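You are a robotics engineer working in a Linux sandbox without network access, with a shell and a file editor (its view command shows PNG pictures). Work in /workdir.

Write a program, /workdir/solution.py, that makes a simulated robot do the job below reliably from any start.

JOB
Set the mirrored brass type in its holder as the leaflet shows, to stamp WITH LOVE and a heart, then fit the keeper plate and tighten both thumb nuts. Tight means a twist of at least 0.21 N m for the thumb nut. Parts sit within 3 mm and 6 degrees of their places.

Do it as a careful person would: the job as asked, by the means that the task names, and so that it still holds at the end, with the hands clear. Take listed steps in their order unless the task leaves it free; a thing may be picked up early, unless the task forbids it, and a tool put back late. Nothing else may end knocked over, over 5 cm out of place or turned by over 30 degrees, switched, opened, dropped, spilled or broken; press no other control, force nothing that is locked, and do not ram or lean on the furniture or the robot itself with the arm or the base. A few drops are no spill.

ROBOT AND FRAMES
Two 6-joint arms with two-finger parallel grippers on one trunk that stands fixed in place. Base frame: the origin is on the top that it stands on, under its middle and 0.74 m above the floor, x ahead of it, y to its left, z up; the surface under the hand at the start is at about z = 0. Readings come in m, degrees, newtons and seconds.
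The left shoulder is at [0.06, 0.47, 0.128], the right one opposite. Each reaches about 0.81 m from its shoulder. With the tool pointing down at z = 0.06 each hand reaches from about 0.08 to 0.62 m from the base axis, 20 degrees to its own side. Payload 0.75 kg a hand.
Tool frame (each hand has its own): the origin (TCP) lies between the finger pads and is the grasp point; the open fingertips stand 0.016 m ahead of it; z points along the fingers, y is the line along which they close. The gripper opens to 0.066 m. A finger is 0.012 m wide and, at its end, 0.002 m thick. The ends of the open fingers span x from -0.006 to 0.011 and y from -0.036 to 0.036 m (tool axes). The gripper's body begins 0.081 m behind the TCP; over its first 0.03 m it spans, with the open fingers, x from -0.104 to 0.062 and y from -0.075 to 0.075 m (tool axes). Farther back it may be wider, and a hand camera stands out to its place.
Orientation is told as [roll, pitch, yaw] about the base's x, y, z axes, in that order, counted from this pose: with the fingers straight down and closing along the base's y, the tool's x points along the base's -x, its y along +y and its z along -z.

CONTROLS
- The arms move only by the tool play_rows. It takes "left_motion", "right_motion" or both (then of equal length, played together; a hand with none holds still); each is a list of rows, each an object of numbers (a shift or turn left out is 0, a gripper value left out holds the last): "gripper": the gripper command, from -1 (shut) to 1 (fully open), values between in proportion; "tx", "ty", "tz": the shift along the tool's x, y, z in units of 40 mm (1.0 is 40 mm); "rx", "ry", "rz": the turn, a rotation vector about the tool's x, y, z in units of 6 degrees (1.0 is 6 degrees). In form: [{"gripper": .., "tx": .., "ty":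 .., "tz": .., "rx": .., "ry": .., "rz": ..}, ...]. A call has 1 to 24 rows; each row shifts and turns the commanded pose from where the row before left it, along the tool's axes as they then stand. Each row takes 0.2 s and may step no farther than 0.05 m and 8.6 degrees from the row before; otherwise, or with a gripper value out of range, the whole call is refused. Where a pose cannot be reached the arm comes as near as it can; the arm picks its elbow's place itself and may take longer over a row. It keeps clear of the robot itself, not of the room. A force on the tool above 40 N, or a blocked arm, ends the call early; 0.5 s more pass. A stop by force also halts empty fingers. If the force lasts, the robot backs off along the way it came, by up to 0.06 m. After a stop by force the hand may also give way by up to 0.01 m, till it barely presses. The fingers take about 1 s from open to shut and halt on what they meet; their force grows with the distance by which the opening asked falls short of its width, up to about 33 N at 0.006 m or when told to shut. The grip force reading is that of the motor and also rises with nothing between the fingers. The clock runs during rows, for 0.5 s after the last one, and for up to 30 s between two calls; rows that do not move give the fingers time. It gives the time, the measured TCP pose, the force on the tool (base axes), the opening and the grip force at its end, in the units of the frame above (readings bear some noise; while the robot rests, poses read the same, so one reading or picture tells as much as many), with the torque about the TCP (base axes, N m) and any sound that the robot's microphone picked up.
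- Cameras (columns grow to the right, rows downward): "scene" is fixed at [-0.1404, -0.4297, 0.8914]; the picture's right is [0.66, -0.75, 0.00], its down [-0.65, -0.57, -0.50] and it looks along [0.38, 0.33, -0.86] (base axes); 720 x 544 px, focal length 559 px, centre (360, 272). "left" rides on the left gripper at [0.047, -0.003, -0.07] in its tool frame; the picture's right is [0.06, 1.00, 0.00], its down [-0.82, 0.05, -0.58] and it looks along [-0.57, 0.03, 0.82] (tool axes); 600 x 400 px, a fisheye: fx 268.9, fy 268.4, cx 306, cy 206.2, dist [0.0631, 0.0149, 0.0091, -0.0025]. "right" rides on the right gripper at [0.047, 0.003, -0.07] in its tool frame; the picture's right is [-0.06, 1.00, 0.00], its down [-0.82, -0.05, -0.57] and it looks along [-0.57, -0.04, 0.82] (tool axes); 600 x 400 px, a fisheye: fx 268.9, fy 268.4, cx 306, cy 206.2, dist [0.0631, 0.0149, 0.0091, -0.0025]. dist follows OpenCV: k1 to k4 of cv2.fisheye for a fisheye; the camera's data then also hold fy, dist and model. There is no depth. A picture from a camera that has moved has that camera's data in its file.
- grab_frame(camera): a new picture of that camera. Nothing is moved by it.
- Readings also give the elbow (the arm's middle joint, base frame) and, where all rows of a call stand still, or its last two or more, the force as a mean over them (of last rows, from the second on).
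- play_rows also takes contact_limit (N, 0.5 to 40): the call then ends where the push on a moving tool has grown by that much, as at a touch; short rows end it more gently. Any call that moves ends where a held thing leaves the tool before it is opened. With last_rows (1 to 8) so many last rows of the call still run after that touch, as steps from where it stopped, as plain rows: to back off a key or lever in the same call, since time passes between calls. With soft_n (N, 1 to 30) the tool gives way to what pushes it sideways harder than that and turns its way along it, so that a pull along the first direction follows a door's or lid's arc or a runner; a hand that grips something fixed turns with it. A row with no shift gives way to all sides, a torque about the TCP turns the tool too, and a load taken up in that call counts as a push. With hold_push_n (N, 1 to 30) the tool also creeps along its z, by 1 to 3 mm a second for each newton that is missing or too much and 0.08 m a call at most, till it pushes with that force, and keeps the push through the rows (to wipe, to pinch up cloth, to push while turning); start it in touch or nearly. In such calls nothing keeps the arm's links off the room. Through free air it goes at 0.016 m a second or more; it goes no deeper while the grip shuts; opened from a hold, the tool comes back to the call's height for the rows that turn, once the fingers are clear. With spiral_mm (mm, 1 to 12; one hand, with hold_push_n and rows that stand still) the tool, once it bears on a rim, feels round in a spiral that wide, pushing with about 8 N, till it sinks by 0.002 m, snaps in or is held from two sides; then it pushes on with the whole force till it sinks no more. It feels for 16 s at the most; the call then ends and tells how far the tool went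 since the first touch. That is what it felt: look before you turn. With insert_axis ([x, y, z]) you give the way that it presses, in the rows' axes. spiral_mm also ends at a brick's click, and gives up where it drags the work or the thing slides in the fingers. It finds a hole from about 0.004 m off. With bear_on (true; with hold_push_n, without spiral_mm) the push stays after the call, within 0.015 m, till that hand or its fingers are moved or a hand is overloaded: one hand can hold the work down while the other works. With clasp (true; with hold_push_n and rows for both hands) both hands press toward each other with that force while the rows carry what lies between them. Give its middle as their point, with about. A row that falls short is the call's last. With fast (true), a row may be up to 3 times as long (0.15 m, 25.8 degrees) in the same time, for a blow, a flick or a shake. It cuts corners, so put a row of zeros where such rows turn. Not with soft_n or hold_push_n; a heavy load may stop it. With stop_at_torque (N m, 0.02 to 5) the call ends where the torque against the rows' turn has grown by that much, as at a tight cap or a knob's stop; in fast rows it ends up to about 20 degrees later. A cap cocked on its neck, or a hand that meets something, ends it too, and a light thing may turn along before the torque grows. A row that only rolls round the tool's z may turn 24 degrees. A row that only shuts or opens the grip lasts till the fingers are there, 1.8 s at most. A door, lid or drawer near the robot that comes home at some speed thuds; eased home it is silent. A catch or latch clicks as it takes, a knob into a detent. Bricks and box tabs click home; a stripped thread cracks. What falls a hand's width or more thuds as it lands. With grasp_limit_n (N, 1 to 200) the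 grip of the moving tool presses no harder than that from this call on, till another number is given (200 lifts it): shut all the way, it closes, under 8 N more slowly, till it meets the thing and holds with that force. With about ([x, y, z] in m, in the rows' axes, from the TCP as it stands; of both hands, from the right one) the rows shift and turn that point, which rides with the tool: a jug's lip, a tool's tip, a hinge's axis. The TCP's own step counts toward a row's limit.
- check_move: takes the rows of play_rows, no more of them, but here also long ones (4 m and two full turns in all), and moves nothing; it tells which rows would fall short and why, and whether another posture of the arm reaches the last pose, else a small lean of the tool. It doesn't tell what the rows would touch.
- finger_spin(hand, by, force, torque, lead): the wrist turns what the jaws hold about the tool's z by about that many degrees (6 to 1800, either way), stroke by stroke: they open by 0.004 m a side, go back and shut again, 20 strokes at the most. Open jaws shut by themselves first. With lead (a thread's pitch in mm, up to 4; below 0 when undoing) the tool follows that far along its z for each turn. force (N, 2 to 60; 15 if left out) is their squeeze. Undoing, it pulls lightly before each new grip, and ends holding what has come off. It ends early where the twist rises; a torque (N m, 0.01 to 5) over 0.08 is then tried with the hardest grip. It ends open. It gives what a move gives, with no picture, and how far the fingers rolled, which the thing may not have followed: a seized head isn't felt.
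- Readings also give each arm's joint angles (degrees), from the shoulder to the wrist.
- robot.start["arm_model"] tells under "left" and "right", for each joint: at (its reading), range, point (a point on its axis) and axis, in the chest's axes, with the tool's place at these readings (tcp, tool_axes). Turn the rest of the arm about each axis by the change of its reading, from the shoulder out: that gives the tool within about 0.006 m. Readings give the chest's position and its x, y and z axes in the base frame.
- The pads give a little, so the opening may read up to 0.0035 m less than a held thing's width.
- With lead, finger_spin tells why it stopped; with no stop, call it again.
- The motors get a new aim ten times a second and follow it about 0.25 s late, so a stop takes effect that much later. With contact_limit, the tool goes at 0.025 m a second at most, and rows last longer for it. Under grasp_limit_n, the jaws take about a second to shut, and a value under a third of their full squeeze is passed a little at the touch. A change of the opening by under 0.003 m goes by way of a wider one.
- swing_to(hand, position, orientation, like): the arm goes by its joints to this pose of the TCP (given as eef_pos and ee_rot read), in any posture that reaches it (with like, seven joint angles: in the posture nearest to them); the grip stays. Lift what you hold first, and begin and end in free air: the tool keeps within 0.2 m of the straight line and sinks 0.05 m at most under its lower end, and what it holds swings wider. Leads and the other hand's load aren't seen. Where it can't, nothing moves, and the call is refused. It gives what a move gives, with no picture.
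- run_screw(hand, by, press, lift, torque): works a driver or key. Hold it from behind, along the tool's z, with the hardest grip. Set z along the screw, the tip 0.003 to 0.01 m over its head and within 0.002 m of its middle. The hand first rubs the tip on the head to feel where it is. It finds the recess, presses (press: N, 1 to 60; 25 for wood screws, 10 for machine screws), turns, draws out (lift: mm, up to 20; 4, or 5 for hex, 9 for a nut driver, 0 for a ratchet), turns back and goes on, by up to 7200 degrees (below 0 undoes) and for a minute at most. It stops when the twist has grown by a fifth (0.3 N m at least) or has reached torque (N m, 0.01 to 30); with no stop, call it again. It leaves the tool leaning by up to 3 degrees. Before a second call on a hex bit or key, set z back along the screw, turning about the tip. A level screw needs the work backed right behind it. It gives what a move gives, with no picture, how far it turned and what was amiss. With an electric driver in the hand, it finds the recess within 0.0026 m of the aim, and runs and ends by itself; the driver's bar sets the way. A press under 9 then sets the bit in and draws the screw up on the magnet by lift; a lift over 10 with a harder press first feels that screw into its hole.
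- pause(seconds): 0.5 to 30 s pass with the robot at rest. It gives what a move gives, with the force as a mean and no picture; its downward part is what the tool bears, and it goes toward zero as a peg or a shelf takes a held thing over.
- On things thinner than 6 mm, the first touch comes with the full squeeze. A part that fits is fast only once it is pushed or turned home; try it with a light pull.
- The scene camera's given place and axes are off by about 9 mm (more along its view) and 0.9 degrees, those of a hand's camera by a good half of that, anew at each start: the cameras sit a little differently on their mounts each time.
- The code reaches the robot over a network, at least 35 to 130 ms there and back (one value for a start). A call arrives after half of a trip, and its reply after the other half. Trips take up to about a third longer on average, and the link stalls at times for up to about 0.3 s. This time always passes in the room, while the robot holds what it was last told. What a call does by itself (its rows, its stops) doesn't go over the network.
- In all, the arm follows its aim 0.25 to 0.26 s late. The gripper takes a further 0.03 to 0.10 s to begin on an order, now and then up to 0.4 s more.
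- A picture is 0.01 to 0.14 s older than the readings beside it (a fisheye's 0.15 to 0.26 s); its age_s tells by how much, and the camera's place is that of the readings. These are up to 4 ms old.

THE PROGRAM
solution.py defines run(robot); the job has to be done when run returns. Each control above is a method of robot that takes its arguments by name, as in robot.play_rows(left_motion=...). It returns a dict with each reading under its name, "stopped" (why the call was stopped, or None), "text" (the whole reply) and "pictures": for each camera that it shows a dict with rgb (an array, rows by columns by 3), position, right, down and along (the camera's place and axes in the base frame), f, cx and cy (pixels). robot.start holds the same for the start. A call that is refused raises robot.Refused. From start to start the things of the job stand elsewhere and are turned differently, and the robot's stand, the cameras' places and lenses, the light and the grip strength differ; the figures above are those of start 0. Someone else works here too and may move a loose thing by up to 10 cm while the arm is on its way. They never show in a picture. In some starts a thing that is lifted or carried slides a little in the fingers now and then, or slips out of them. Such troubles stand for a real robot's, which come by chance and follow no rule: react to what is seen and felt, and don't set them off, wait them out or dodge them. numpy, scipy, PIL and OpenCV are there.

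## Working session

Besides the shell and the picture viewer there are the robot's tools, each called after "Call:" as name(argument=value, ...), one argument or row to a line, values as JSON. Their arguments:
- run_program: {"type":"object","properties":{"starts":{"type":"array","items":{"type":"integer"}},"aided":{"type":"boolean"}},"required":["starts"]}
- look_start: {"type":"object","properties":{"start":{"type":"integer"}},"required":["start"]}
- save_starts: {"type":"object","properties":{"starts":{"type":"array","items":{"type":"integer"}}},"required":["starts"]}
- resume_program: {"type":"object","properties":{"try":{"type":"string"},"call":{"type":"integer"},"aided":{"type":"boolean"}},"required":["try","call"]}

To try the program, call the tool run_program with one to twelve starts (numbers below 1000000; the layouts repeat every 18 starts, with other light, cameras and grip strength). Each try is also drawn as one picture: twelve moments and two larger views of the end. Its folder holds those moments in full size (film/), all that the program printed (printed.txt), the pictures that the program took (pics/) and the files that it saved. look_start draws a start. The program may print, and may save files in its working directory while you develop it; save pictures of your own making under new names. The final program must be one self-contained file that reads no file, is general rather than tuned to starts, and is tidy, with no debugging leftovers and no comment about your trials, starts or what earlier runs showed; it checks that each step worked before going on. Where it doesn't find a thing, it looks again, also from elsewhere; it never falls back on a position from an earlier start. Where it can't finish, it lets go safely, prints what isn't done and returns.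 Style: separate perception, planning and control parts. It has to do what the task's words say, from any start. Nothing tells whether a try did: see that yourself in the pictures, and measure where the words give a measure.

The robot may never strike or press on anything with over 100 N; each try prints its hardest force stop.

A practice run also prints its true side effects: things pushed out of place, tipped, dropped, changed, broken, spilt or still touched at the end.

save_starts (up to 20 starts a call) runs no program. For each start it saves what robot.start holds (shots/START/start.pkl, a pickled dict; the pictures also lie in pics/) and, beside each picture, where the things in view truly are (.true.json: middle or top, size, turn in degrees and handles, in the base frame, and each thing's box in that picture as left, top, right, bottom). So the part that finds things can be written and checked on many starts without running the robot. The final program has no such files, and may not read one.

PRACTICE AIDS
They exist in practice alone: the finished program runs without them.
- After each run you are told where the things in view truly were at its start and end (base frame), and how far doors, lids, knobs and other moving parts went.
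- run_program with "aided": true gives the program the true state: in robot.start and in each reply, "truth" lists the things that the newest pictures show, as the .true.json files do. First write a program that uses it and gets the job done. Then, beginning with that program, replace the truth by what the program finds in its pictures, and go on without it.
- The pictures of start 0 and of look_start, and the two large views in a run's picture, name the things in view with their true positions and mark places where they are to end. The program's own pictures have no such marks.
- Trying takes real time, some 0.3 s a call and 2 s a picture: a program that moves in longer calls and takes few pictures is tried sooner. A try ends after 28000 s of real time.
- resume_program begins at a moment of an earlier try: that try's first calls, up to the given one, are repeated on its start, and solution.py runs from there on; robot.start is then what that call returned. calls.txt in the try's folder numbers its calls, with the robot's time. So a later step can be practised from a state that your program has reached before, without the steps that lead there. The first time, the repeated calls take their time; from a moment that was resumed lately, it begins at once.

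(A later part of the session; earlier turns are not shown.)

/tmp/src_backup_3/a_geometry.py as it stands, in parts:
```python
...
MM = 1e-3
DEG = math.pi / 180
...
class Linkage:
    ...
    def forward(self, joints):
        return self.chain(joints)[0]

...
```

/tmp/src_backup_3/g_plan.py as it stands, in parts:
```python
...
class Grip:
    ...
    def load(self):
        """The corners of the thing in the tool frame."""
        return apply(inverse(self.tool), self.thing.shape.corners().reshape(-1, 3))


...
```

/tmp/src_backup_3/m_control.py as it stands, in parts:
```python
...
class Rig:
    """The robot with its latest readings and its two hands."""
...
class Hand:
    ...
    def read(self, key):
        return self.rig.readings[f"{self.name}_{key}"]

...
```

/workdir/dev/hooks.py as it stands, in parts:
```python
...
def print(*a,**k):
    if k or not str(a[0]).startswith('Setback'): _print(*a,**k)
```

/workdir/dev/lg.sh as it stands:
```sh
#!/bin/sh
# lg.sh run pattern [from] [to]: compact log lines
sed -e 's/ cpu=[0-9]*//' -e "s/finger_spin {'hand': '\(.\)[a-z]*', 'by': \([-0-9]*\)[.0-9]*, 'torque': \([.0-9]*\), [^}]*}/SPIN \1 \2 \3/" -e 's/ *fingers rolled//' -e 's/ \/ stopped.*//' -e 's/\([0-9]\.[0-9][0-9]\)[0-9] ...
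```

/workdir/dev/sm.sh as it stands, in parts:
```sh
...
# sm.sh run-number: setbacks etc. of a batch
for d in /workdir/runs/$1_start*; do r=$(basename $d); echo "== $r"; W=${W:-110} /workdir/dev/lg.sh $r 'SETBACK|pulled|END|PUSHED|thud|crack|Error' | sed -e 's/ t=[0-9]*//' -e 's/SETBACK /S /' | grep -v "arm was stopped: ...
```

View /tmp/m.png

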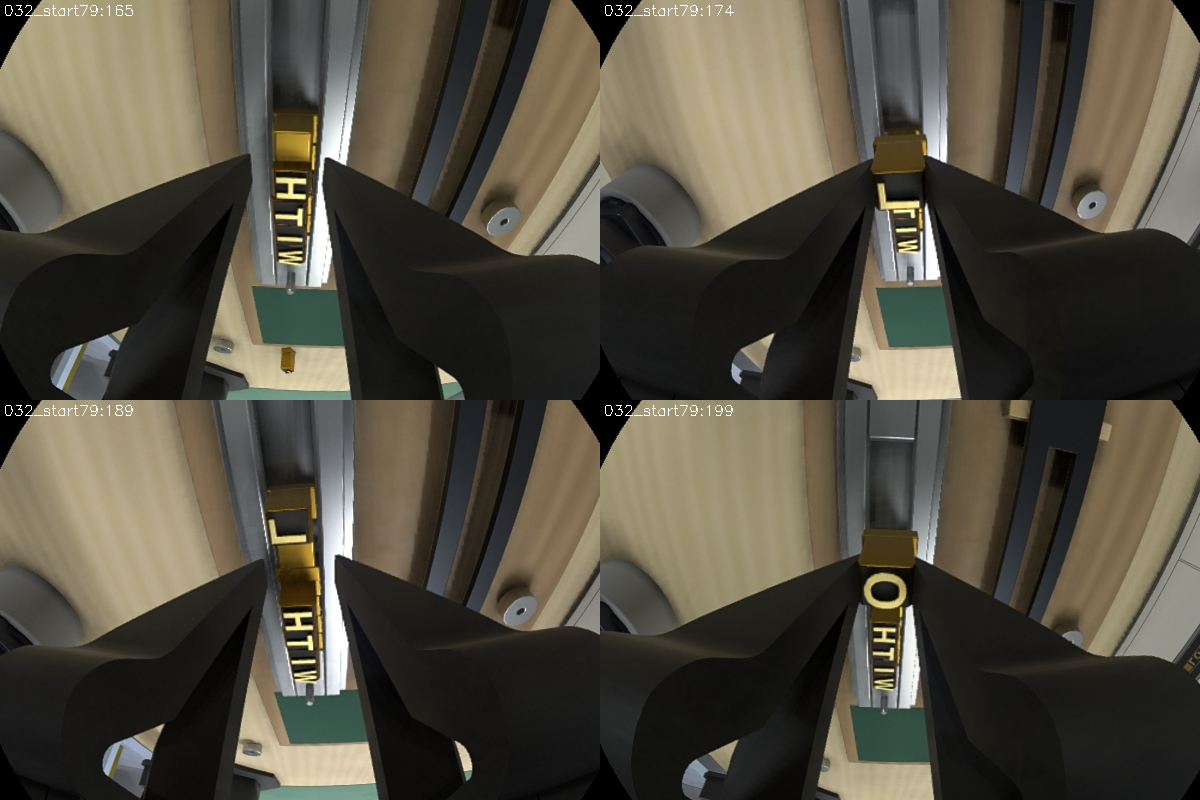

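```bash
cd /workdir; sed -n 95,181p src/a_geometry.py; cat src/g_plan.py
```

```text
def cross(a, b):
    return a[..., [1, 2, 0]] * b[..., [2, 0, 1]] - a[..., [2, 0, 1]] * b[..., [1, 2, 0]]


def length(vectors):
    return np.sqrt((np.asarray(vectors) ** 2).sum(-1))


def unit(vectors):
    return vectors / (length(vectors)[..., None] + 1e-12)


def wrap(angle):
    return (angle + math.pi) % (2 * math.pi) - math.pi


def heading(vector):
    return math.atan2(vector[1], vector[0])


def tilt_of(vector):
    """Angle between a unit vector and the vertical."""
    return math.acos(np.clip(vector[2], -1, 1))


def stiffness(*spreads):
    """Information matrix of independent values with these standard deviations."""
    return np.diag(1 / np.concatenate([np.atleast_1d(s) for s in spreads]) ** 2)


TOOL_DOWN = np.diag([-1.0, 1.0, -1.0])


def tool_pose(place, yaw=0.0, pitch=0.0, roll=0.0):
    """A tool pose from the angles in which the robot tells orientations."""
    return pose(rot_z(yaw) @ rot_y(pitch) @ rot_x(roll) @ TOOL_DOWN, place)


class Linkage:
    """The six-joint arm as its motors see it: waist, shoulder, elbow and a spherical wrist."""

    def __init__(self, start, hand):
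        model = start["arm_model"][hand]
        chest = pose(np.array(start["chest axes"]).T, start["chest position"])
        points, tcp = apply(chest, model["point"]), apply(chest, model["tcp"])
        self.shoulder = points[1]
        self.links = length(np.diff([points[1], points[3], points[5], tcp], axis=0))
        self.limits = np.array(model["range"])[[0, 1, 3, 4, 5, 6]] * DEG
        self.limits[1] += 11.2 * DEG  # the upper arm is cranked by this angle
        self.limits[2] = 19 * DEG, 160 * DEG
        self.limits[4, 0] = 18 * DEG  # keeps the wrist out of its singular posture

    def chain(self, joints):
        """Tool pose, and a point and the direction of each joint's axis."""
        waist = rot_z(joints[0])
        elbow = self.shoulder + self.links[0] * (waist @ rot_y(joints[1]))[:, 2]
        forearm = waist @ rot_y(joints[1] + joints[2]) @ rot_z(joints[3])
        wrist = elbow + self.links[1] * forearm[:, 2]
        tool = forearm @ rot_y(joints[4]) @ rot_z(joints[5])
        points = np.array([self.shoulder, self.shoulder, elbow, wrist, wrist, wrist])
        axes = np.array([UP, waist[:, 1], waist[:, 1], forearm[:, 2], forearm[:, 1], tool[:, 2]])
        return pose(tool, wrist + self.links[2] * tool[:, 2]), points, axes

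    def forward(self, joints):
        return self.chain(joints)[0]

    def jacobian(self, joints):
        """Step of the tool, in its own axes, for a turn of each joint."""
        tool, points, axes = self.chain(joints)
        return np.hstack([cross(axes, tool[:3, 3] - points) @ tool[:3, :3], axes @ tool[:3, :3]]).T

    def solve(self, tool):
        """Joint angles for a tool pose; beyond the reach the arm is given as nearly stretched."""
        upper, fore, hand = self.links
        offset = tool[:3, 3] - hand * tool[:3, 2] - self.shoulder
        waist = heading(offset)
        cosine = (offset @ offset - upper ** 2 - fore ** 2) / (2 * upper * fore)
        elbow = math.acos(min(0.975, max(-1.0, cosine)))
        lift = (math.atan2(math.hypot(offset[0], offset[1]), offset[2])
                - math.atan2(fore * math.sin(elbow), upper + fore * math.cos(elbow)))
        wrist = (rot_z(waist) @ rot_y(lift + elbow)).T @ tool[:3, :3]
        return np.array([waist, lift, elbow, heading(wrist[:, 2]), tilt_of(wrist[:, 2]),
                         math.atan2(wrist[2, 1], -wrist[2, 0])])

    def margin(self, joints):
        """Angle that is left to the nearest joint limit."""
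        return float(np.minimum(joints - self.limits[:, 0], self.limits[:, 1] - joints).min())


# ======================================================================================
# Planning
# ======================================================================================

TRAVEL = 70 * MM  # whatever moves across the table keeps above this height
FULL_OPENING = 66 * MM
MOST_LEAN = 53 * DEG
RELEASE = 7 * MM  # by this much the fingers open to let go


def finger_skin(opening):
    finger = FINGER + [0, opening / 2, 0]
    return np.vstack([finger, finger * [1, -1, 1]])


def lifted(tool, skin):
    """A tool pose raised till the hand and these points on it are at the height for travel."""
    lowest = min(apply(tool, skin)[:, 2].min(), (apply(tool, PALM[:, :3])[:, 2] - PALM[:, 3]).min())
    return raised(tool, max(TRAVEL - lowest, 0))


class Room:
    """The solids among which the hands have to move."""

    def __init__(self, world, without=()):
        solids = [(inverse(where), corners) for where, boxes in world.solids(without) for corners in boxes]
        self.frames, self.boxes = (np.array(column) for column in zip(*solids))
        self.boxes[0, 1, 2] -= 3 * MM  # the fingertips may come close to the board and the table
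        self.table = -3 * MM

    def distances(self, points, which=slice(None)):
        """Distance of each point (the last axis) from each of these solids."""
        frames, boxes = self.frames[which], self.boxes[which, :, :, None]
        local = frames[:, :3, :3] @ points.T + frames[:, :3, 3:]
        beyond = np.maximum(boxes[:, 0] - local, local - boxes[:, 1])
        return np.sqrt((np.maximum(beyond, 0) ** 2).sum(1)) + np.minimum(beyond.max(1), 0)

    def gap(self, points, radii=0.0):
        """Least distance of balls from the solids and the table, as far as it is small."""
        centre = points.mean(0, keepdims=True)
        near = self.distances(centre)[:, 0] < np.max(length(points - centre) + radii) + 20 * MM
        heights = points[None, :, 2] - self.table
        return float((np.vstack([heights, self.distances(points, near)]) - radii).min())

    def ease(self, eye, tool, skin=None):
        """How freely an arm takes a pose: 1 is ample, 0 is touching or at the limit of a joint."""
        joints = eye.joints(tool)
        ease = min(eye.linkage.margin(joints) / (8 * DEG), 1)
        if ease > 0 and skin is not None:
            ease = min(ease, self.gap(apply(tool, skin)) / (5 * MM))
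        if ease > 0:
            shoulder, elbow, wrist = apply(eye.base, eye.linkage.chain(joints + eye.offsets)[1][1:4])
            share = np.linspace(0, 1, 7)[:, None]
            palm, upper_arm = apply(tool, PALM[:, :3]), shoulder + share * (elbow - shoulder)
            gap = min(self.gap(palm, PALM[:, 3]), self.gap(wrist + share * (elbow - wrist), 35 * MM))
            # The robot keeps the hand well away from its own upper arm.
            own_gap = (length(palm - upper_arm[:, None]) - PALM[:, 3]).min() - 55 * MM
            ease = min(ease, gap / (14 * MM), own_gap / (75 * MM))
        return ease

    def access(self, eye, tool, skin=None, load=()):
        """The same for a pose to which the hand comes down from above."""
        ease = self.ease(eye, tool, skin)
        if ease > 0:
            ease = min(ease, self.ease(eye, lifted(tool, np.vstack([FINGER[:8], *load]))))
        return ease


class Grip:
    """A way to hold a thing: the tool's pose in the frame of the thing, and the width held.

    Only a square grip serves to put the thing in its place on the holder.
    """

    def __init__(self, thing, tool, width, square, cost):
        self.thing, self.tool, self.width, self.square, self.cost = thing, tool, width, square, cost

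    @property
    def load(self):
        """The corners of the thing in the tool frame."""
        return apply(inverse(self.tool), self.thing.shape.corners().reshape(-1, 3))


def pinch(point, closing, approach):
    """The tool pose that has its pads at a point."""
    return pose(np.column_stack([cross(closing, approach), closing, approach]), point) @ inverse(PAD)


def block_grips(block, where):
    height = block.shape.height
    for axis, sign, angle in itertools.product(range(3), (1, -1), range(-180, 180, 10)):
        closing = sign * np.eye(3)[axis]
        if abs(where[2, axis]) > 0.4 or (axis == 0 and where[2, 2] < -0.5):
            continue
        approach = rotation(closing * angle * DEG) @ ((0, 0, -1) if axis < 2 else (1, 0, 0))
        lean = tilt_of(-where[:3, :3] @ approach)
        if lean > MOST_LEAN:
            continue
        width = (2 * SHANK_HALF, 2 * BLOCK_HALF, block.shape.solid[-1, 1, 2])[axis]
        point = UP * (height - 7 * MM if axis < 2 and where[2, 2] > -0.5 else width / 2)
        for rise in (0, 4 * MM) if abs(where[2, 2]) < 0.5 else (0,):
            yield Grip(block, pinch(point + rise * where[2, :3], closing, approach), width,
                       axis == angle == rise == 0, lean / DEG / 50 + (axis == 2) + rise / (4 * MM))


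def nut_grips(nut, where):
    flat = abs(where[2, 2]) > math.cos(7 * DEG)
    level = heading(cross(UP, where[2, :3]))
    for yaw, angle in itertools.product(range(0, 360, 15), range(-180, 180, 20 if flat else 10)):
        closing = rot_z(level + yaw * DEG)[:, 0]
        approach = rotation(closing * angle * DEG) @ -UP
        lean, slope = tilt_of(-where[:3, :3] @ approach), abs(where[2, :3] @ closing)
        if lean < MOST_LEAN and slope < 0.45:
            for rise in 0, 3 * MM:
                yield Grip(nut, pinch(7 * MM * UP + 1.5 * MM * approach + rise * where[2, :3], closing, approach),
                           2 * NUT_RADIUS, flat and angle == rise == 0, lean / DEG / 50 + rise / (3 * MM) + 2 * slope)


def keeper_grips(keeper, _):
    for sign in 1, -1:
        yield Grip(keeper, pinch(1.5 * MM * UP, np.array([sign, 0.0, 0.0]), -UP), 42 * MM, True, 0)


def grips_of(thing, where):
    return {NUT: nut_grips, KEEPER: keeper_grips}.get(thing.shape, block_grips)(thing, where)


class Move:
    """A hand takes a thing with a grip, coming down with this opening."""

    def __init__(self, hand, grip, opening, ease):
        self.hand, self.grip, self.opening, self.ease = hand, grip, opening, ease


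class Planner:
    """Finds how a thing gets to one of its goals, if need be by way of rests on the table.

    At a rest the thing may be stood up, gripped anew or taken over by the other hand.
    """

    # Pairs of the number of rests and the least ease, in the order in which they are tried.
    LEVELS = (0, 0.9), (0, 0.55), (1, 0.9), (1, 0.55), (0, 0.3), (1, 0.3), (2, 0.55), (2, 0.3), (1, 0.1), (2, 0.1)

    def __init__(self, world, hands, thing, goals, without=()):
        self.world, self.hands, self.thing, self.goals = world, hands, thing, goals
        self.room = Room(world, [thing, *without])
        self.known = {}

    def remember(self, key, work):
            self.known[key] = work()

    @staticmethod
    def promise(hand, tool):
        """1 for a tool pose that is new, less for one at which the hand has failed before."""
        failures = sum(length(step_between(tool, old) / ([8 * MM] * 3 + [15 * DEG] * 3)) < 1 for old in hand.failed)
        return 1 / (1 + failures) ** 2

    def take(self, hand, grip, where):
        """The Move with the opening that suits best."""
        tool, best = where @ grip.tool, Move(hand, grip, grip.width, -1.0)
        limit = self.room.access(hand.eye, tool) * self.promise(hand, tool)
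        for spare, worth in (16 * MM, 1.0), (10 * MM, 0.85), (6 * MM, 0.5):
            if min(limit, worth) > max(best.ease, 0):
                opening = min(grip.width + spare, FULL_OPENING)
                ease = min(limit, worth, self.room.gap(apply(tool, finger_skin(opening))) / (4 * MM))
                best = Move(hand, grip, opening, ease) if ease > best.ease else best
        return best

    def moves(self, where, square):
        """The ways to take the thing from a pose, the most natural first."""
        def cost(move):
            joints = move.hand.eye.joints(where @ move.grip.tool)
            return move.grip.cost + 0.1 * abs(joints[5]) - 0.3 * min(joints[2], 1.3) - 2 * move.ease

        grips = [grip for grip in grips_of(self.thing, where) if grip.square or not square]
        moves = [self.take(hand, grip, where) for hand in self.hands for grip in grips]
        return sorted((move for move in moves if move.ease > 0), key=cost)

    def rests(self):
        """Poses on free spots near the goal: first those that stand, then those that lie."""
        spots = ground_grid((0.12, 0.44), (-0.36, 0.37), 0, 15 * MM).reshape(-1, 3).astype(float)
        spots[:, 2] = self.world.ground(spots)
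        edge = np.abs(apply(inverse(self.world.board), spots)[:, :2]) - BOARD[1, :2]
        free = self.room.distances(spots + 12 * MM * UP)[1:].min(0)
        keep = (np.abs(edge.max(1)) > 22 * MM) & (free > 26 * MM)
        spots, free = spots[keep], free[keep]
        merit = 4 * np.minimum(free, 50 * MM) - length(spots - self.goals[0][:3, 3])
        chosen = []
        for spot in spots[np.argsort(-merit)]:
            if len(chosen) < 14 and all(length(spot - other) > 55 * MM for other in chosen):
                chosen.append(spot)
        nut = self.thing.shape is NUT
        lying = [nut_rest(90 * DEG, 0)] if nut else rest_poses(self.thing.shape)[2:]
        kinds = [np.eye(4)] + [rest @ pose(rot_z(spin * DEG)) for spin in range(0, 360, 30 if nut else 180)
                               for rest in lying]
        return [[pose(rot_z(yaw * DEG), spot) @ kind for spot in chosen for yaw in range(0, 360, 30)]
                for kind in kinds]

    def destination(self, hand, grip, rests, need):
        """Where a hand brings what it holds, with so many rests yet to come; None if nowhere."""
        def access(where, skin):
            return self.remember((id(hand), grip, where.tobytes()), lambda: self.room.access(
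                hand.eye, where @ grip.tool, skin, grip.load) * self.promise(hand, where @ grip.tool))

        if rests == 0:
            goals = [goal for goal in self.goals if grip.square and access(goal, None) >= need]
            return min(goals, key=lambda goal: abs(hand.eye.joints(goal @ grip.tool)[5]), default=None)
        skin, tried = finger_skin(grip.width + RELEASE), 0
        for kind in self.remember("rests", self.rests)[:1 if rests == 1 else None]:
            tool = kind[0] @ grip.tool
            if tilt_of(-tool[:3, 2]) < MOST_LEAN + 3 * DEG and abs(tool[2, 1]) < 0.3:
                for where in kind:
                    if access(where, skin) >= need:
                        if self.first_move(where, rests - 1, need):
                            return where
                        tried += 1
                        if rests > 1 and tried > 8:
                            return None
        return None

    def first_move(self, where, rests, need):
        def search():
            moves = self.remember((where.tobytes(), rests == 0), lambda: self.moves(where, rests == 0))
            return next((move for move in moves if move.ease >= need
                         and self.destination(move.hand, move.grip, rests, need) is not None), None)
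        return self.remember((where.tobytes(), rests, need), search)

    def plan(self, least_rests=0):
        """The Move with which the thing's way begins, or None."""
        moves = (self.first_move(self.thing.pose, *level) for level in self.LEVELS if level[0] >= least_rests)
        return next((move for move in moves if move), None)

    def place(self, hand, grip, least_rests=0):
        """Where a hand puts down what it holds, and whether that is the goal."""
        for rests, need in self.LEVELS:
            where = self.destination(hand, grip, rests, need) if rests >= least_rests else None
            if where is not None:
                return where, rests == 0
        return None, False

    def refuge(self, hand, grip, origin):
        """Where a hand can put away what it holds: where it came from, or else on a free spot."""
        skin = finger_skin(grip.width + RELEASE)
        places = [origin] + ([] if self.thing.shape is KEEPER else sum(self.rests(), []))
        eases = ((self.room.access(hand.eye, where @ grip.tool, skin, grip.load)
                  * self.promise(hand, where @ grip.tool), where) for where in places)
        return next((where for ease, where in eases if ease > 0.3), origin)

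    def renew(self, move, tool):
        """The Move that comes nearest to a planned tool pose now that the thing has been measured."""
        grips = [grip for grip in grips_of(self.thing, self.thing.pose) if grip.square or not move.grip.square]
        misses = [length(step_between(tool, self.thing.pose @ grip.tool) / ([15 * MM] * 3 + [20 * DEG] * 3))
                  for grip in grips]
        moves = [(self.take(move.hand, grip, self.thing.pose), miss) for grip, miss in zip(grips, misses) if miss < 1]
        moves = [(new, miss) for new, miss in moves if new.ease > 0.5 * move.ease]
        return max(moves, key=lambda pair: pair[0].ease - pair[1], default=[None])[0]


def eased(first, goals):
    """Joint goals with a last step that slows down, so that the arm does not overshoot."""
    while True:
        before, last = ([first] + goals)[-2:]
        if np.abs(last - before)[:3].max() < 1.2 * DEG and np.abs(last - before).max() < 3 * DEG:
            return goals
        goals = goals[:-1] + [before + 0.6 * (last - before), last]


def divided(first, last, distance, angle):
    """Poses along a straight line, at most so far apart."""
    change = step_between(first, last)
    count = math.ceil(max(length(change[:3]) / distance, length(change[3:]) / angle, 1))
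    return [first @ step_pose(change * k / count) for k in range(1, count + 1)]


def sweep(eye, stops, skin, pace=1.0):
    """Joint goals that lead evenly through these joint angles and keep the height for travel."""
    goals = []
    for first, last in zip(stops, stops[1:]):
        distance = length(eye.tool(last)[:3, 3] - eye.tool(first)[:3, 3])
        count = math.ceil(max(distance / (40 * MM), np.abs(last - first).sum() / (22 * DEG), 0.5) / pace)
        goals += [eye.joints(lifted(eye.tool(first + (last - first) * k / count), skin))
                  for k in range(1, count + 1)]
    return eased(stops[0], goals)


def plan_route(room, hand, target, skin, pace):
    """Joint goals to a target; where the direct way is tight, by way of open ground."""
    eye, first, last = hand.eye, hand.joints, hand.eye.joints(target)
    ways = [[]]
    for x, y in (0.25, 0.24), (0.24, 0.10), (0.29, 0.36):
        hub = eye.joints(tool_pose((x, hand.side * y, 0.13)))
        early, late = np.append(hub[:5], first[5]), np.append(hub[:5], last[5])
        ways += [[early], [late], [early, late]]
    ample = min(room.ease(eye, hand.tool, skin), room.ease(eye, target, skin), 0.9) - 0.1
    best = -np.inf, None
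    for way in ways:
        goals = sweep(eye, [first, *way, last], skin, pace)
        ease = min(room.ease(eye, eye.tool(goal), skin) for goal in goals)
        best = (ease, goals) if ease > best[0] else best
        if ease >= ample:
            break
    if best[0] < min(ample, 0):
        raise Setback(f"there is no free way for the {hand.name} arm")
    return best[1]


def plan_views(room, hands, point, count, distance=0.2):
    """Pairs of a hand and a tool pose that show a point from as many sides as may be."""
    options, skin = [], finger_skin(FULL_OPENING)
    for hand, yaw, pitch in itertools.product(hands, range(0, 360, 30), (10, -15, 30)):
        tool = tool_pose((0, 0, 0), yaw * DEG, pitch * DEG)
        camera = tool @ hand.eye.mount
        sight = camera[:3, :3] @ unit(np.array([0, -0.25, 1]))
        tool = lifted(shift(*(point - distance * sight - camera[:3, 3])) @ tool, skin)
        ease = room.ease(hand.eye, tool, skin)
        if ease > 0.5:
            options.append((ease - sight[2] + hand.side * np.sign(point[1]), sight, hand, tool))
    chosen = []
    while options and len(chosen) < count:
        merits = [merit - 3 * sum((sight @ other[1]) ** 8 for other in chosen) for merit, sight, _, _ in options]
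        chosen.append(options.pop(int(np.argmax(merits))))
    return [option[2:] for option in chosen]


def over_nut(eye, where, wrist):
    """The tool pose from which the fingers turn a nut, with the wrist at an angle."""
    tool = where @ pose(TOOL_DOWN, 20 * MM * UP)
    return tool @ pose(rot_z(wrist - eye.joints(tool)[5]))


def plan_strokes(room, hands, where):
    """The hand that best turns a nut, and the angles of its wrist at both ends of a stroke."""
    options, skin, angles = [], finger_skin(2 * NUT_RADIUS + 14 * MM), np.arange(-165, 166, 15) * DEG
    for hand in hands:
        tools = [over_nut(hand.eye, where, angle) for angle in angles]
        eases = [room.access(hand.eye, tool, skin) * Planner.promise(hand, tool) for tool in tools]
        bent = min(hand.eye.joints(tools[0])[2], 1.3)
        for first, last in itertools.combinations(range(len(angles)), 2):
            ease = min(eases[first:last + 1])
            if last - first in (6, 9, 12, 15) and ease > 0:
                merit = min(ease, 0.7) + 0.1 * bent + 0.01 * (last - first) - 0.001 * abs(angles[first] + angles[last])
                options.append((merit, hand, angles[first], angles[last]))
    if not options:
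        raise Setback("no hand can turn the nut")
    return max(options, key=lambda option: option[0])[1:]
```

```bash
cd /workdir; for s in 74 75 76 77 78 80 81 82 83 87 89; do echo "== $s"; W=120 dev/lg.sh 032_start$s 'SETBACK|sits|PUSHED|pulled|ANCHOR' | sed -e 's/ t=[0-9]*//' | grep -v "held thing" | head -16; done
```

```text
== 74
[81] SETBACK the right hand does not get down to the block
[143] SETBACK the block is not where it was
[186] SETBACK the H has slipped out
[325] SETBACK the E has slipped out
[340] SETBACK the E has slipped out
[367] SETBACK the block is not where it was
[425] ANCHOR 0.84 [ 0.46 -0.18 0.15 -0.02 -0.19 -0.09]
[452] ANCHOR 0.55 [ 0.38 0.01 0.4 -0.35 0.01 0.09]
[465] sits [-0.09 0.06 -4.95] [-0.08 0.74 0.12] [ 0.24 -0.22] 0
[529] pulled [0.25 0.26 0.3 0.36] 25.2
[547] sits [-0.22 0.31 -4.48] [ 4.4 -8.66 0.26] [-2.49 0.27] 0
[554] sits [-0.33 0.27 -3.17] [ 0.36 0.19 -0.06] [-0.3 0.43] 1
[617] pulled [0.22 0.29 0.32 0.39] 25.1
== 75
[133] SETBACK the left hand does not get down to the block
[139] SETBACK the left hand does not get down to the block
[271] ANCHOR 0.85 [ 0.15 0.3 -0.15 -0.06 -0.05 -0.12]
[297] ANCHOR 0.6 [ 0.15 -0.15 0.18 -0.13 -0.08 -0. ]
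[329] sits [ 0.05 -0.59 -3.68] [ 0.01 -0.45 0.17] [-0.45 -0.11] 0
[390] pulled [0.21 0.26 0.36 0.39] 25.0
[407] SETBACK the nut is not where it was
[427] sits [-0.17 -0.47 -3.58] [ 0.2 -0.57 0.05] [0.51 0.17] 0
[491] pulled [0.22 0.23 0.3 0.41] 25.3
== 76
[184] SETBACK the O is not where it was
[276] ANCHOR 0.71 [-1.13 -0.27 -0.66 0.15 0.16 0.02]
[314] ANCHOR 0.69 [-2. 0.89 -0.09 0.31 -0.02 -0.2 ]
[328] sits [ 0.08 -0.19 -4.88] [-0.33 -2.64 -0.11] [0.15 0.19] 0
[390] pulled [0.25 0.29 0.41 0.42] 25.3
[416] sits [ 0.1 -0.19 -4.11] [-0.21 1.02 0.06] [ 0.18 -0.3 ] 0
[480] pulled [0.2 0.33 0.31] 25.1
== 77
[69] SETBACK the left hand does not get down to the block
[75] SETBACK the left hand does not get down to the block
[96] SETBACK the block is not between the fingers
[120] SETBACK the block is not where it was
[360] ANCHOR 0.74 [ 0.09 -0.48 0.04 -0.05 -0.11 -0.04]
[374] ANCHOR 0.82 [ 0.08 -0.54 -0.02 -0.05 -0.06 0.05]
[389] ANCHOR 0.81 [ 0.09 -0.19 -0.17 -0.13 -0.05 -0.06]
[414] ANCHOR 0.62 [ 0.21 -0.94 -0.09 0. -0.12 -0.07]
[427] ANCHOR 0.57 [ 0.23 -0.87 0.03 -0.14 -0.06 -0.19]
[456] sits [ 0.75 0.4 -3.41] [ 0.01 0.43 -0.11] [-0.04 0.9 ] 0
[520] pulled [0.29 0.34] 25.6
[537] sits [-0.5 -0.33 -3.22] [-0.22 -0.16 0.01] [0.59 0.26] 0
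[604] pulled [0.24 0.25 0.28 0.31 0.44] 25.1
== 78
[49] SETBACK the right arm fell short
[58] SETBACK the block has slipped out
[72] SETBACK the block has slipped out
[132] SETBACK the block has slipped out
[154] SETBACK the block is not where it was
[303] SETBACK the O has slipped out
[324] SETBACK the O has slipped out
[404] ANCHOR 0.86 [ 0.29 0.5 0.33 -0.17 -0.14 0.04]
[431] ANCHOR 0.53 [ 0.29 0.13 0.52 -0. -0.11 -0.27]
[450] sits [-0.36 -0.08 -3.4 ] [ 1.32 -0.45 0.21] [0.11 0.15] 1
[512] pulled [0.23 0.24 0.37 0.39] 25.2
[527] sits [-0.37 0.36 -3.17] [0.8 0.72 0.14] [ 0.35 -0. ] 0
[589] pulled [0.24 0.31 0.35] 24.9
== 80
[223] ANCHOR 0.88 [ 0.7 -0.23 -0.07 0.04 -0.14 -0.02]
[248] ANCHOR 0.5 [ 0.04 -0.58 0.33 -0.06 -0.09 -0.17]
[287] sits [ 0.24 -0.02 -4.09] [ 0.07 -0.41 0.2 ] [ 0.01 -0.13] 1
[347] ANCHOR 0.55 [ 0.27 -0.46 0.02 -0.1 -0.15 0.03]
[356] pulled [0.27 0.24 0.35 0.4 ] 25.2
[391] sits [ 0.42 -0.41 -4.02] [-0.22 0.07 -0.11] [-0.3 0.12] 1
[452] pulled [0.31 0.14 0.4 ] 25.2
== 81
[131] SETBACK the block is not where it was
[157] SETBACK the blank is not where it was
[184] SETBACK the block is not where it was
[318] ANCHOR 0.88 [ 0.39 -0.18 0.24 0. -0.14 -0.13]
[343] ANCHOR 0.56 [ 0.42 -1.29 0.7 -0.06 0.09 -0.01]
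[355] sits [-0.06 -0.27 -5.33] [-0. 0.3 0.09] [-0.47 -0.13] 0
[418] pulled [0.21 0.3 0.35] 24.9
[433] sits [ 0.1 0.24 -3.68] [-0.61 0.3 0.21] [-0.08 0.04] 0
[498] pulled [0.3 0.34] 25.3
== 82
[64] SETBACK the I is not where it was
[162] SETBACK the right hand does not get down to the block
[169] SETBACK the right hand does not get down to the block
[282] SETBACK the V has slipped out
[293] SETBACK the block is not where it was
[324] SETBACK the block has slipped out
[444] ANCHOR 0.87 [ 0.32 -0.12 -0.06 -0.01 -0.05 -0.07]
[469] ANCHOR 0.65 [ 0.25 1.09 0.25 -0.48 0.02 0.07]
[482] ANCHOR 0.62 [-0.07 0.32 0. -0.14 -0.03 -0.03]
[506] sits [-0.03 0.49 -4.43] [ 0.1 -0.04 -0.16] [0.54 0.06] 0
[570] pulled [0.23 0.31 0.29] 26.9
[587] sits [-0.08 0.12 -4.58] [ 0.09 -0.5 0.3 ] [-0.01 0.23] 0
[649] pulled [0.26 0.3 0.31] 25.0
== 83
[273] ANCHOR 0.85 [ 0.42 0.21 -0.06 -0.07 -0.08 -0.1 ]
[299] ANCHOR 0.54 [ 0.63 0.05 0.42 -0.21 -0.1 -0.04]
[312] sits [ 0.07 -0.51 -3.83] [ 0.49 -0.14 0.1 ] [ 0.45 -0.06] 0
[371] pulled [0.24 0.27 0.42 0.43] 25.49
[402] sits [ 0.02 -0.15 -3.03] [-1.02 0.25 0.08] [ 0.19 -0.24] 0
[467] pulled [0.15 0.21 0.26 0.35 0.4 ] 24.79
== 87
[93] SETBACK the block is not where it was
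[361] ANCHOR 0.75 [ 0.11 0.16 0.14 -0.09 -0.16 -0.12]
[395] ANCHOR 0.56 [ 0.66 1.02 0.23 -0.16 -0.09 -0.2 ]
[409] ANCHOR 0.7 [-0.26 -0.49 -0.28 0.07 -0.12 -0.19]
[441] sits [ 0.61 0.4 -2.86] [-0.3 0.5 -0.07] [0.36 0.48] 3
[508] pulled [0.29 0.32] 25.0
[525] sits [-0.64 -0.59 -3.76] [ 0.66 -0.93 0.09] [0.67 0.47] 0
[587] pulled [0.27 0.24 0.32 0.4 ] 25.2
== 89
[247] ANCHOR 0.8 [-0.53 -0.19 0.05 -0.05 -0.07 -0.21]
[274] ANCHOR 0.53 [ 0. -0.48 -0.28 0.06 -0.06 -0.29]
[307] sits [ 0.15 0.02 -5.06] [-1.07 -0.25 0.07] [0.13 0.11] 0
[374] pulled [0.25 0.23 0.31 0.34] 25.3
[390] sits [ 0.27 -0.33 -3.45] [-1.29 0.51 0.08] [ 0.56 -0.46] 0
[455] pulled [0.28 0.33 0.38] 25.1
```

```bash
cd /workdir; W=150 dev/lg.sh 032_start74 . 74 100; echo; W=150 dev/lg.sh 032_start75 . 126 152; echo; W=150 dev/lg.sh 032_start77 . 60 100; echo; W=150 dev/lg.sh 032_start82 . 155 180
```

```text
[76 t=141] holder [ 0.77 0.16 -0.09 0.03 -0.03 -0.2 ] 0.8
[76 t=141] row [] W:[-0.03 1.19]-0
[78 t=146] approach I None False True [ 0.68 -0.06 0.66 0.01 -0.35 -0.01]
[80 t=149] pick None right ease 0.56 open 32 lean 40 err [ 9.51 1.45 -12.47 0.06 0. -0.29]
[81 t=151] SETBACK the right hand does not get down to the block
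[85 t=160] approach I None False True [-0.29 -0.07 0.07 0.05 0.28 0. ]
[87 t=164] pick None right ease 0.62 open 32 lean 40 err [-0.82 0.77 -0.97 -0.31 -0.05 -0.09]
[88 t=165] width -1.0 28.6
[91 t=172] held True [ 0.24 0.02 0.16 0.05 0.35 -0.16]
[93 t=175] put None [ 195. -135. 8.] [ 1.05 -0.78 0.51 -0.05 0.12 0.16]
[97 t=182] approach I I True True [ 1.22 -1.1 -0. -0.01 0.02 -0.16]
[99 t=185] pick I right ease 1.00 open 32 lean 0 err [ 0.4 0.19 -0.75 0.04 0.08 -0.15]
[100 t=186] width -1.2 28.8

[128 t=227] holder [-0.13 0.1 -0.14 0.01 0.03 -0.13] 0.84
[128 t=227] row [] W:[-0.04 -0.39]-0 I:[-0.24 -0.55]-0 T:[-0.08 -0.65]-0 H:[ 0.03 -0.41]-1 blank:[0.13 0.33]-0
[130 t=232] approach L None False True [ 0.28 0.01 0.31 -0. -0.25 -0.01]
[132 t=235] pick None left ease 0.59 open 32 lean 40 err [ 19.81 1.2 -23.08 -0.05 0.03 -0.14]
[133 t=237] SETBACK the left hand does not get down to the block
[136 t=243] approach L None False True [-0.06 0.01 -0.38 0.01 0.78 -0. ]
[138 t=246] pick None left ease 0.63 open 32 lean 40 err [-15.57 0.51 -19.23 -0.25 -0.01 -0. ]
[139 t=248] SETBACK the left hand does not get down to the block
[142 t=258] approach L None False True [-0.28 0.01 0.19 -0. -0.49 0. ]
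[144 t=262] pick None left ease 1.00 open 32 lean 10 err [ 0.06 -0.79 -0.79 -0.03 0.03 0.07]
[145 t=263] width -1.0 32.5
[148 t=270] held True [ 0.79 -0. 0.56 -0.22 1.08 0.01]
[150 t=274] put None [127.67 61.71 6.88] [-0.24 0.23 -1.14 0.23 0.03 0.15]

[63 t=126] approach W O True True [ 0.26 -0.99 -0.01 -0.01 0.02 178.34]
[66 t=135] approach W None False True [-0.05 1.26 0.23 1.47 -0.01 0.12]
[68 t=139] pick None left ease 0.54 open 30 lean 45 err [-15.65 0.16 -15.19 0.08 -0.24 0.06]
[69 t=140] SETBACK the left hand does not get down to the block
[72 t=146] approach W None False True [-0.01 -0.21 0.42 -1.47 0.05 -0.18]
[74 t=149] pick None left ease 0.54 open 30 lean 45 err [ 23.58 -0.42 -21.99 -0.22 -0.32 0.3 ]
[75 t=151] SETBACK the left hand does not get down to the block
[78 t=161] approach W None False True [ 0.11 -0.12 -0.48 -0.89 -0.01 -0.05]
[80 t=164] pick None left ease 1.00 open 50 lean 30 err [-1.69 0.73 -1.28 0.03 -0.41 0.22]
[81 t=166] width -1.1 30.0
[84 t=174] held True [ 0.18 0.36 1.11 1.62 -1.79 -0.35]
[87 t=179] put None [ 165. -120.3 10.42] [-1.84 -0.7 -0.27 -0.15 -0.01 -0.1 ]
[92 t=194] approach W None False True [-0.19 -0.17 2.14 0.43 0.01 0.04]
[94 t=197] pick None right ease 0.82 open 30 lean 45 err [-0.53 -0.4 -1.64 -0.16 0.02 -0.08]
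[95 t=198] width -14.0 23.2
[96 t=199] SETBACK the block is not between the fingers

[156 t=284] holder [-0.23 -0.12 -0.08 -0.02 0.04 -0.17] 0.85
[156 t=284] row [] W:[-0.13 0.18]-1 I:[ 0.44 -0.38]-2 T:[-0.05 -0.67]1 H:[0.11 0.78]0 blank:[0.02 0.49]0
[159 t=290] approach L None False True [ 0.01 0.01 0.24 0. 0.45 -0. ]
[161 t=294] pick None right ease 0.48 open 32 lean 40 err [ 16.46 -0.45 -19.69 -0.24 -0.02 0.13]
[162 t=296] SETBACK the right hand does not get down to the block
[166 t=305] approach L None False True [-0.16 0.02 -0.11 0.03 0.79 0.01]
[168 t=309] pick None right ease 0.54 open 32 lean 40 err [-14.51 0.8 -15.71 -0. -0.06 -0.01]
[169 t=310] SETBACK the right hand does not get down to the block
[172 t=318] approach L None False True [ 0.22 0. -0.24 0. -0.49 -0.02]
[174 t=322] pick None right ease 1.00 open 32 lean 0 err [-2.05 -1.57 -1.44 -0.06 -0.07 -0.1 ]
[175 t=323] width -1.2 33.1
[178 t=332] held True [ 0.93 -0.09 0.63 -0.43 1.87 0.06]
[180 t=335] put None [328.29 -7.67 14.88] [-1.26 0.07 0.85 -0.04 -0.23 -0.28]
```

```bash
cd /workdir; cat > /tmp/a.py <<'E'
exec(open('/workdir/dev/env.py').read())
for run,ns in (('032_start75',(131,132,133,138)),('032_start77',(68,74)),('032_start82',(161,168)),('032_start74',(80,87))):
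  D=pickle.load(open(f'/workdir/runs/{run}/dump.pkl','rb'))
  class R: start=D['start']
  rig=Rig(R)
  for m in D['mov']:
    if m['n'] in ns:
        h=rig.hands[m['hand']=='right']
        print(run,m['n'],m['hand'],len(m['cs']),'touch',m.get('touch'),'fast',m['fast'])
        print('   q0  ',m['q0']/DEG,h.linkage.forward(m['q0'])[:3,3]/MM); print('   cmd1',m['cs'][-1]/DEG,h.linkage.forward(m['cs'][-1])[:3,3]/MM); print('   q1  ',m['q1']/DEG,h.linkage.forward(m['q1'])[:3,3]/MM)
print(h.linkage.limits/DEG, D['start']['arm_model']['left']['range'])
E
python3 /tmp/a.py | cut -c1-220; ls runs/032_start75 | head -20; sed -n 128,136p runs/032_start75/calls.txt
```

```text
032_start75 131 left 3 touch False fast False
   q0   [-116.97   -8.38  139.47   41.67   69.89   49.68] [ 107.20  287.60   82.90]
   cmd1 [-115.80   -9.62  138.19   39.69   69.89   52.84] [ 103.91  285.39   87.06]
   q1   [-116.68   -9.64  139.07   40.64   70.28   51.50] [ 105.80  288.20   86.20]
032_start75 132 left 10 touch True fast False
   q0   [-116.68   -9.64  139.07   40.64   70.28   51.50] [ 105.80  288.20   86.20]
   cmd1 [-116.99    6.86  144.16   48.53   54.82   34.56] [ 104.22  287.02   16.39]
   q1   [-116.72   -0.99  142.27   44.82   61.72   42.06] [ 106.00  285.40   48.10]
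032_start75 133 left 6 touch True fast False
   q0   [-116.72   -0.99  142.27   44.82   61.72   42.06] [ 106.00  285.40   48.10]
   cmd1 [-116.99    6.86  144.16   48.53   54.82   34.56] [ 104.22  287.02   16.39]
   q1   [-116.74   -0.91  142.40   44.95   61.54   41.93] [ 106.10  285.60   47.40]
032_start75 138 left 10 touch True fast False
   q0   [-115.41   -9.29  138.21   40.73   71.23 -127.78] [ 109.80  287.00   89.70]
   cmd1 [-115.06   14.74  144.34   53.94   50.31 -153.25] [110.86 285.13  -7.67]
   q1   [-115.33   -0.01  141.98   45.07   61.78 -137.88] [ 110.70  285.60   46.80]
032_start77 68 left 10 touch True fast False
   q0   [-104.89   -8.93  141.74   46.84   72.13 -129.90] [ 160.80  309.50   89.40]
   cmd1 [-104.69    8.13  146.71   54.63   57.90 -148.09] [ 161.20  311.88   21.71]
   q1   [-104.66    1.70  145.31   51.78   62.73 -141.57] [ 162.00  308.80   45.70]
032_start77 74 left 10 touch True fast False
   q0   [-106.37   -6.84  141.47   46.06   72.20   47.52] [ 155.40  308.80   84.30]
   cmd1 [-106.03   16.82  146.38   57.76   54.18   22.49] [156.80 310.77  -3.12]
   q1   [-105.77    0.53  144.47   49.70   64.47   39.24] [ 157.30  308.70   50.90]
032_start82 161 right 10 touch True fast False
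   q0   [ 22.02 -15.50 144.27  45.12  62.90  64.51] [ 146.80 -298.80   80.10]
   cmd1 [  22.06    3.18  150.48   58.15   48.14   41.39] [ 141.32 -300.49   10.33]
   q1   [ 22.04  -5.44 148.60  52.01  53.29  51.36] [ 145.80 -298.90   37.80]
032_start82 168 right 10 touch True fast False
   q0   [  23.82  -15.67  143.66   45.11   63.19 -114.68] [ 143.90 -294.70   83.30]
   cmd1 [  24.40   10.53  150.77   65.66   44.02 -148.14] [ 138.91 -295.17   -9.82]
   q1   [  24.38   -5.01  148.27   52.85   52.52 -128.17] [ 143.40 -293.30   37.70]
032_start74 80 right 10 touch True fast False
   q0   [117.13 -17.31 144.76 -49.35  58.41 -69.10] [ 100.60 -266.10   86.10]
   cmd1 [117.97   0.60 150.86 -63.89  43.62 -44.31] [  93.15 -268.49   14.41]
   q1   [117.52  -4.16 149.95 -60.36  47.20 -50.66] [  97.70 -266.60   32.10]
032_start74 87 right 10 touch True fast False
   q0   [115.29 -18.02 144.11 -49.13  58.07 108.88] [ 104.20 -263.40   90.40]
   cmd1 [116.12   4.45 150.74 -68.73  41.63 140.06] [  96.78 -264.10    5.03]
   q1   [115.47  -0.29 150.13 -65.07  44.26 133.55] [ 100.90 -261.80   21.40]
[[-175.00  175.00]
 [ -92.80   81.20]
 [  19.00  160.00]
 [-175.00  175.00]
 [  18.00  126.00]
 [-175.00  175.00]] [[-175.0, 175.0], [-104.0, 70.0], [0.0, 0.0], [2.0, 178.0], [-175.0, 175.0], [-105.0, 126.0], [-175.0, 175.0]]
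calls.txt
ck.pkl
dump.pkl
film
film.png
log.txt
pics
printed.txt
solution.py
128 227.1 s grab_frame
129 232.0 s play_rows
130 232.2 s grab_frame
131 233.7 s play_rows
132 235.3 s play_rows
133 236.9 s play_rows
134 239.2 s play_rows
135 242.8 s play_rows
136 242.9 s grab_frame
```

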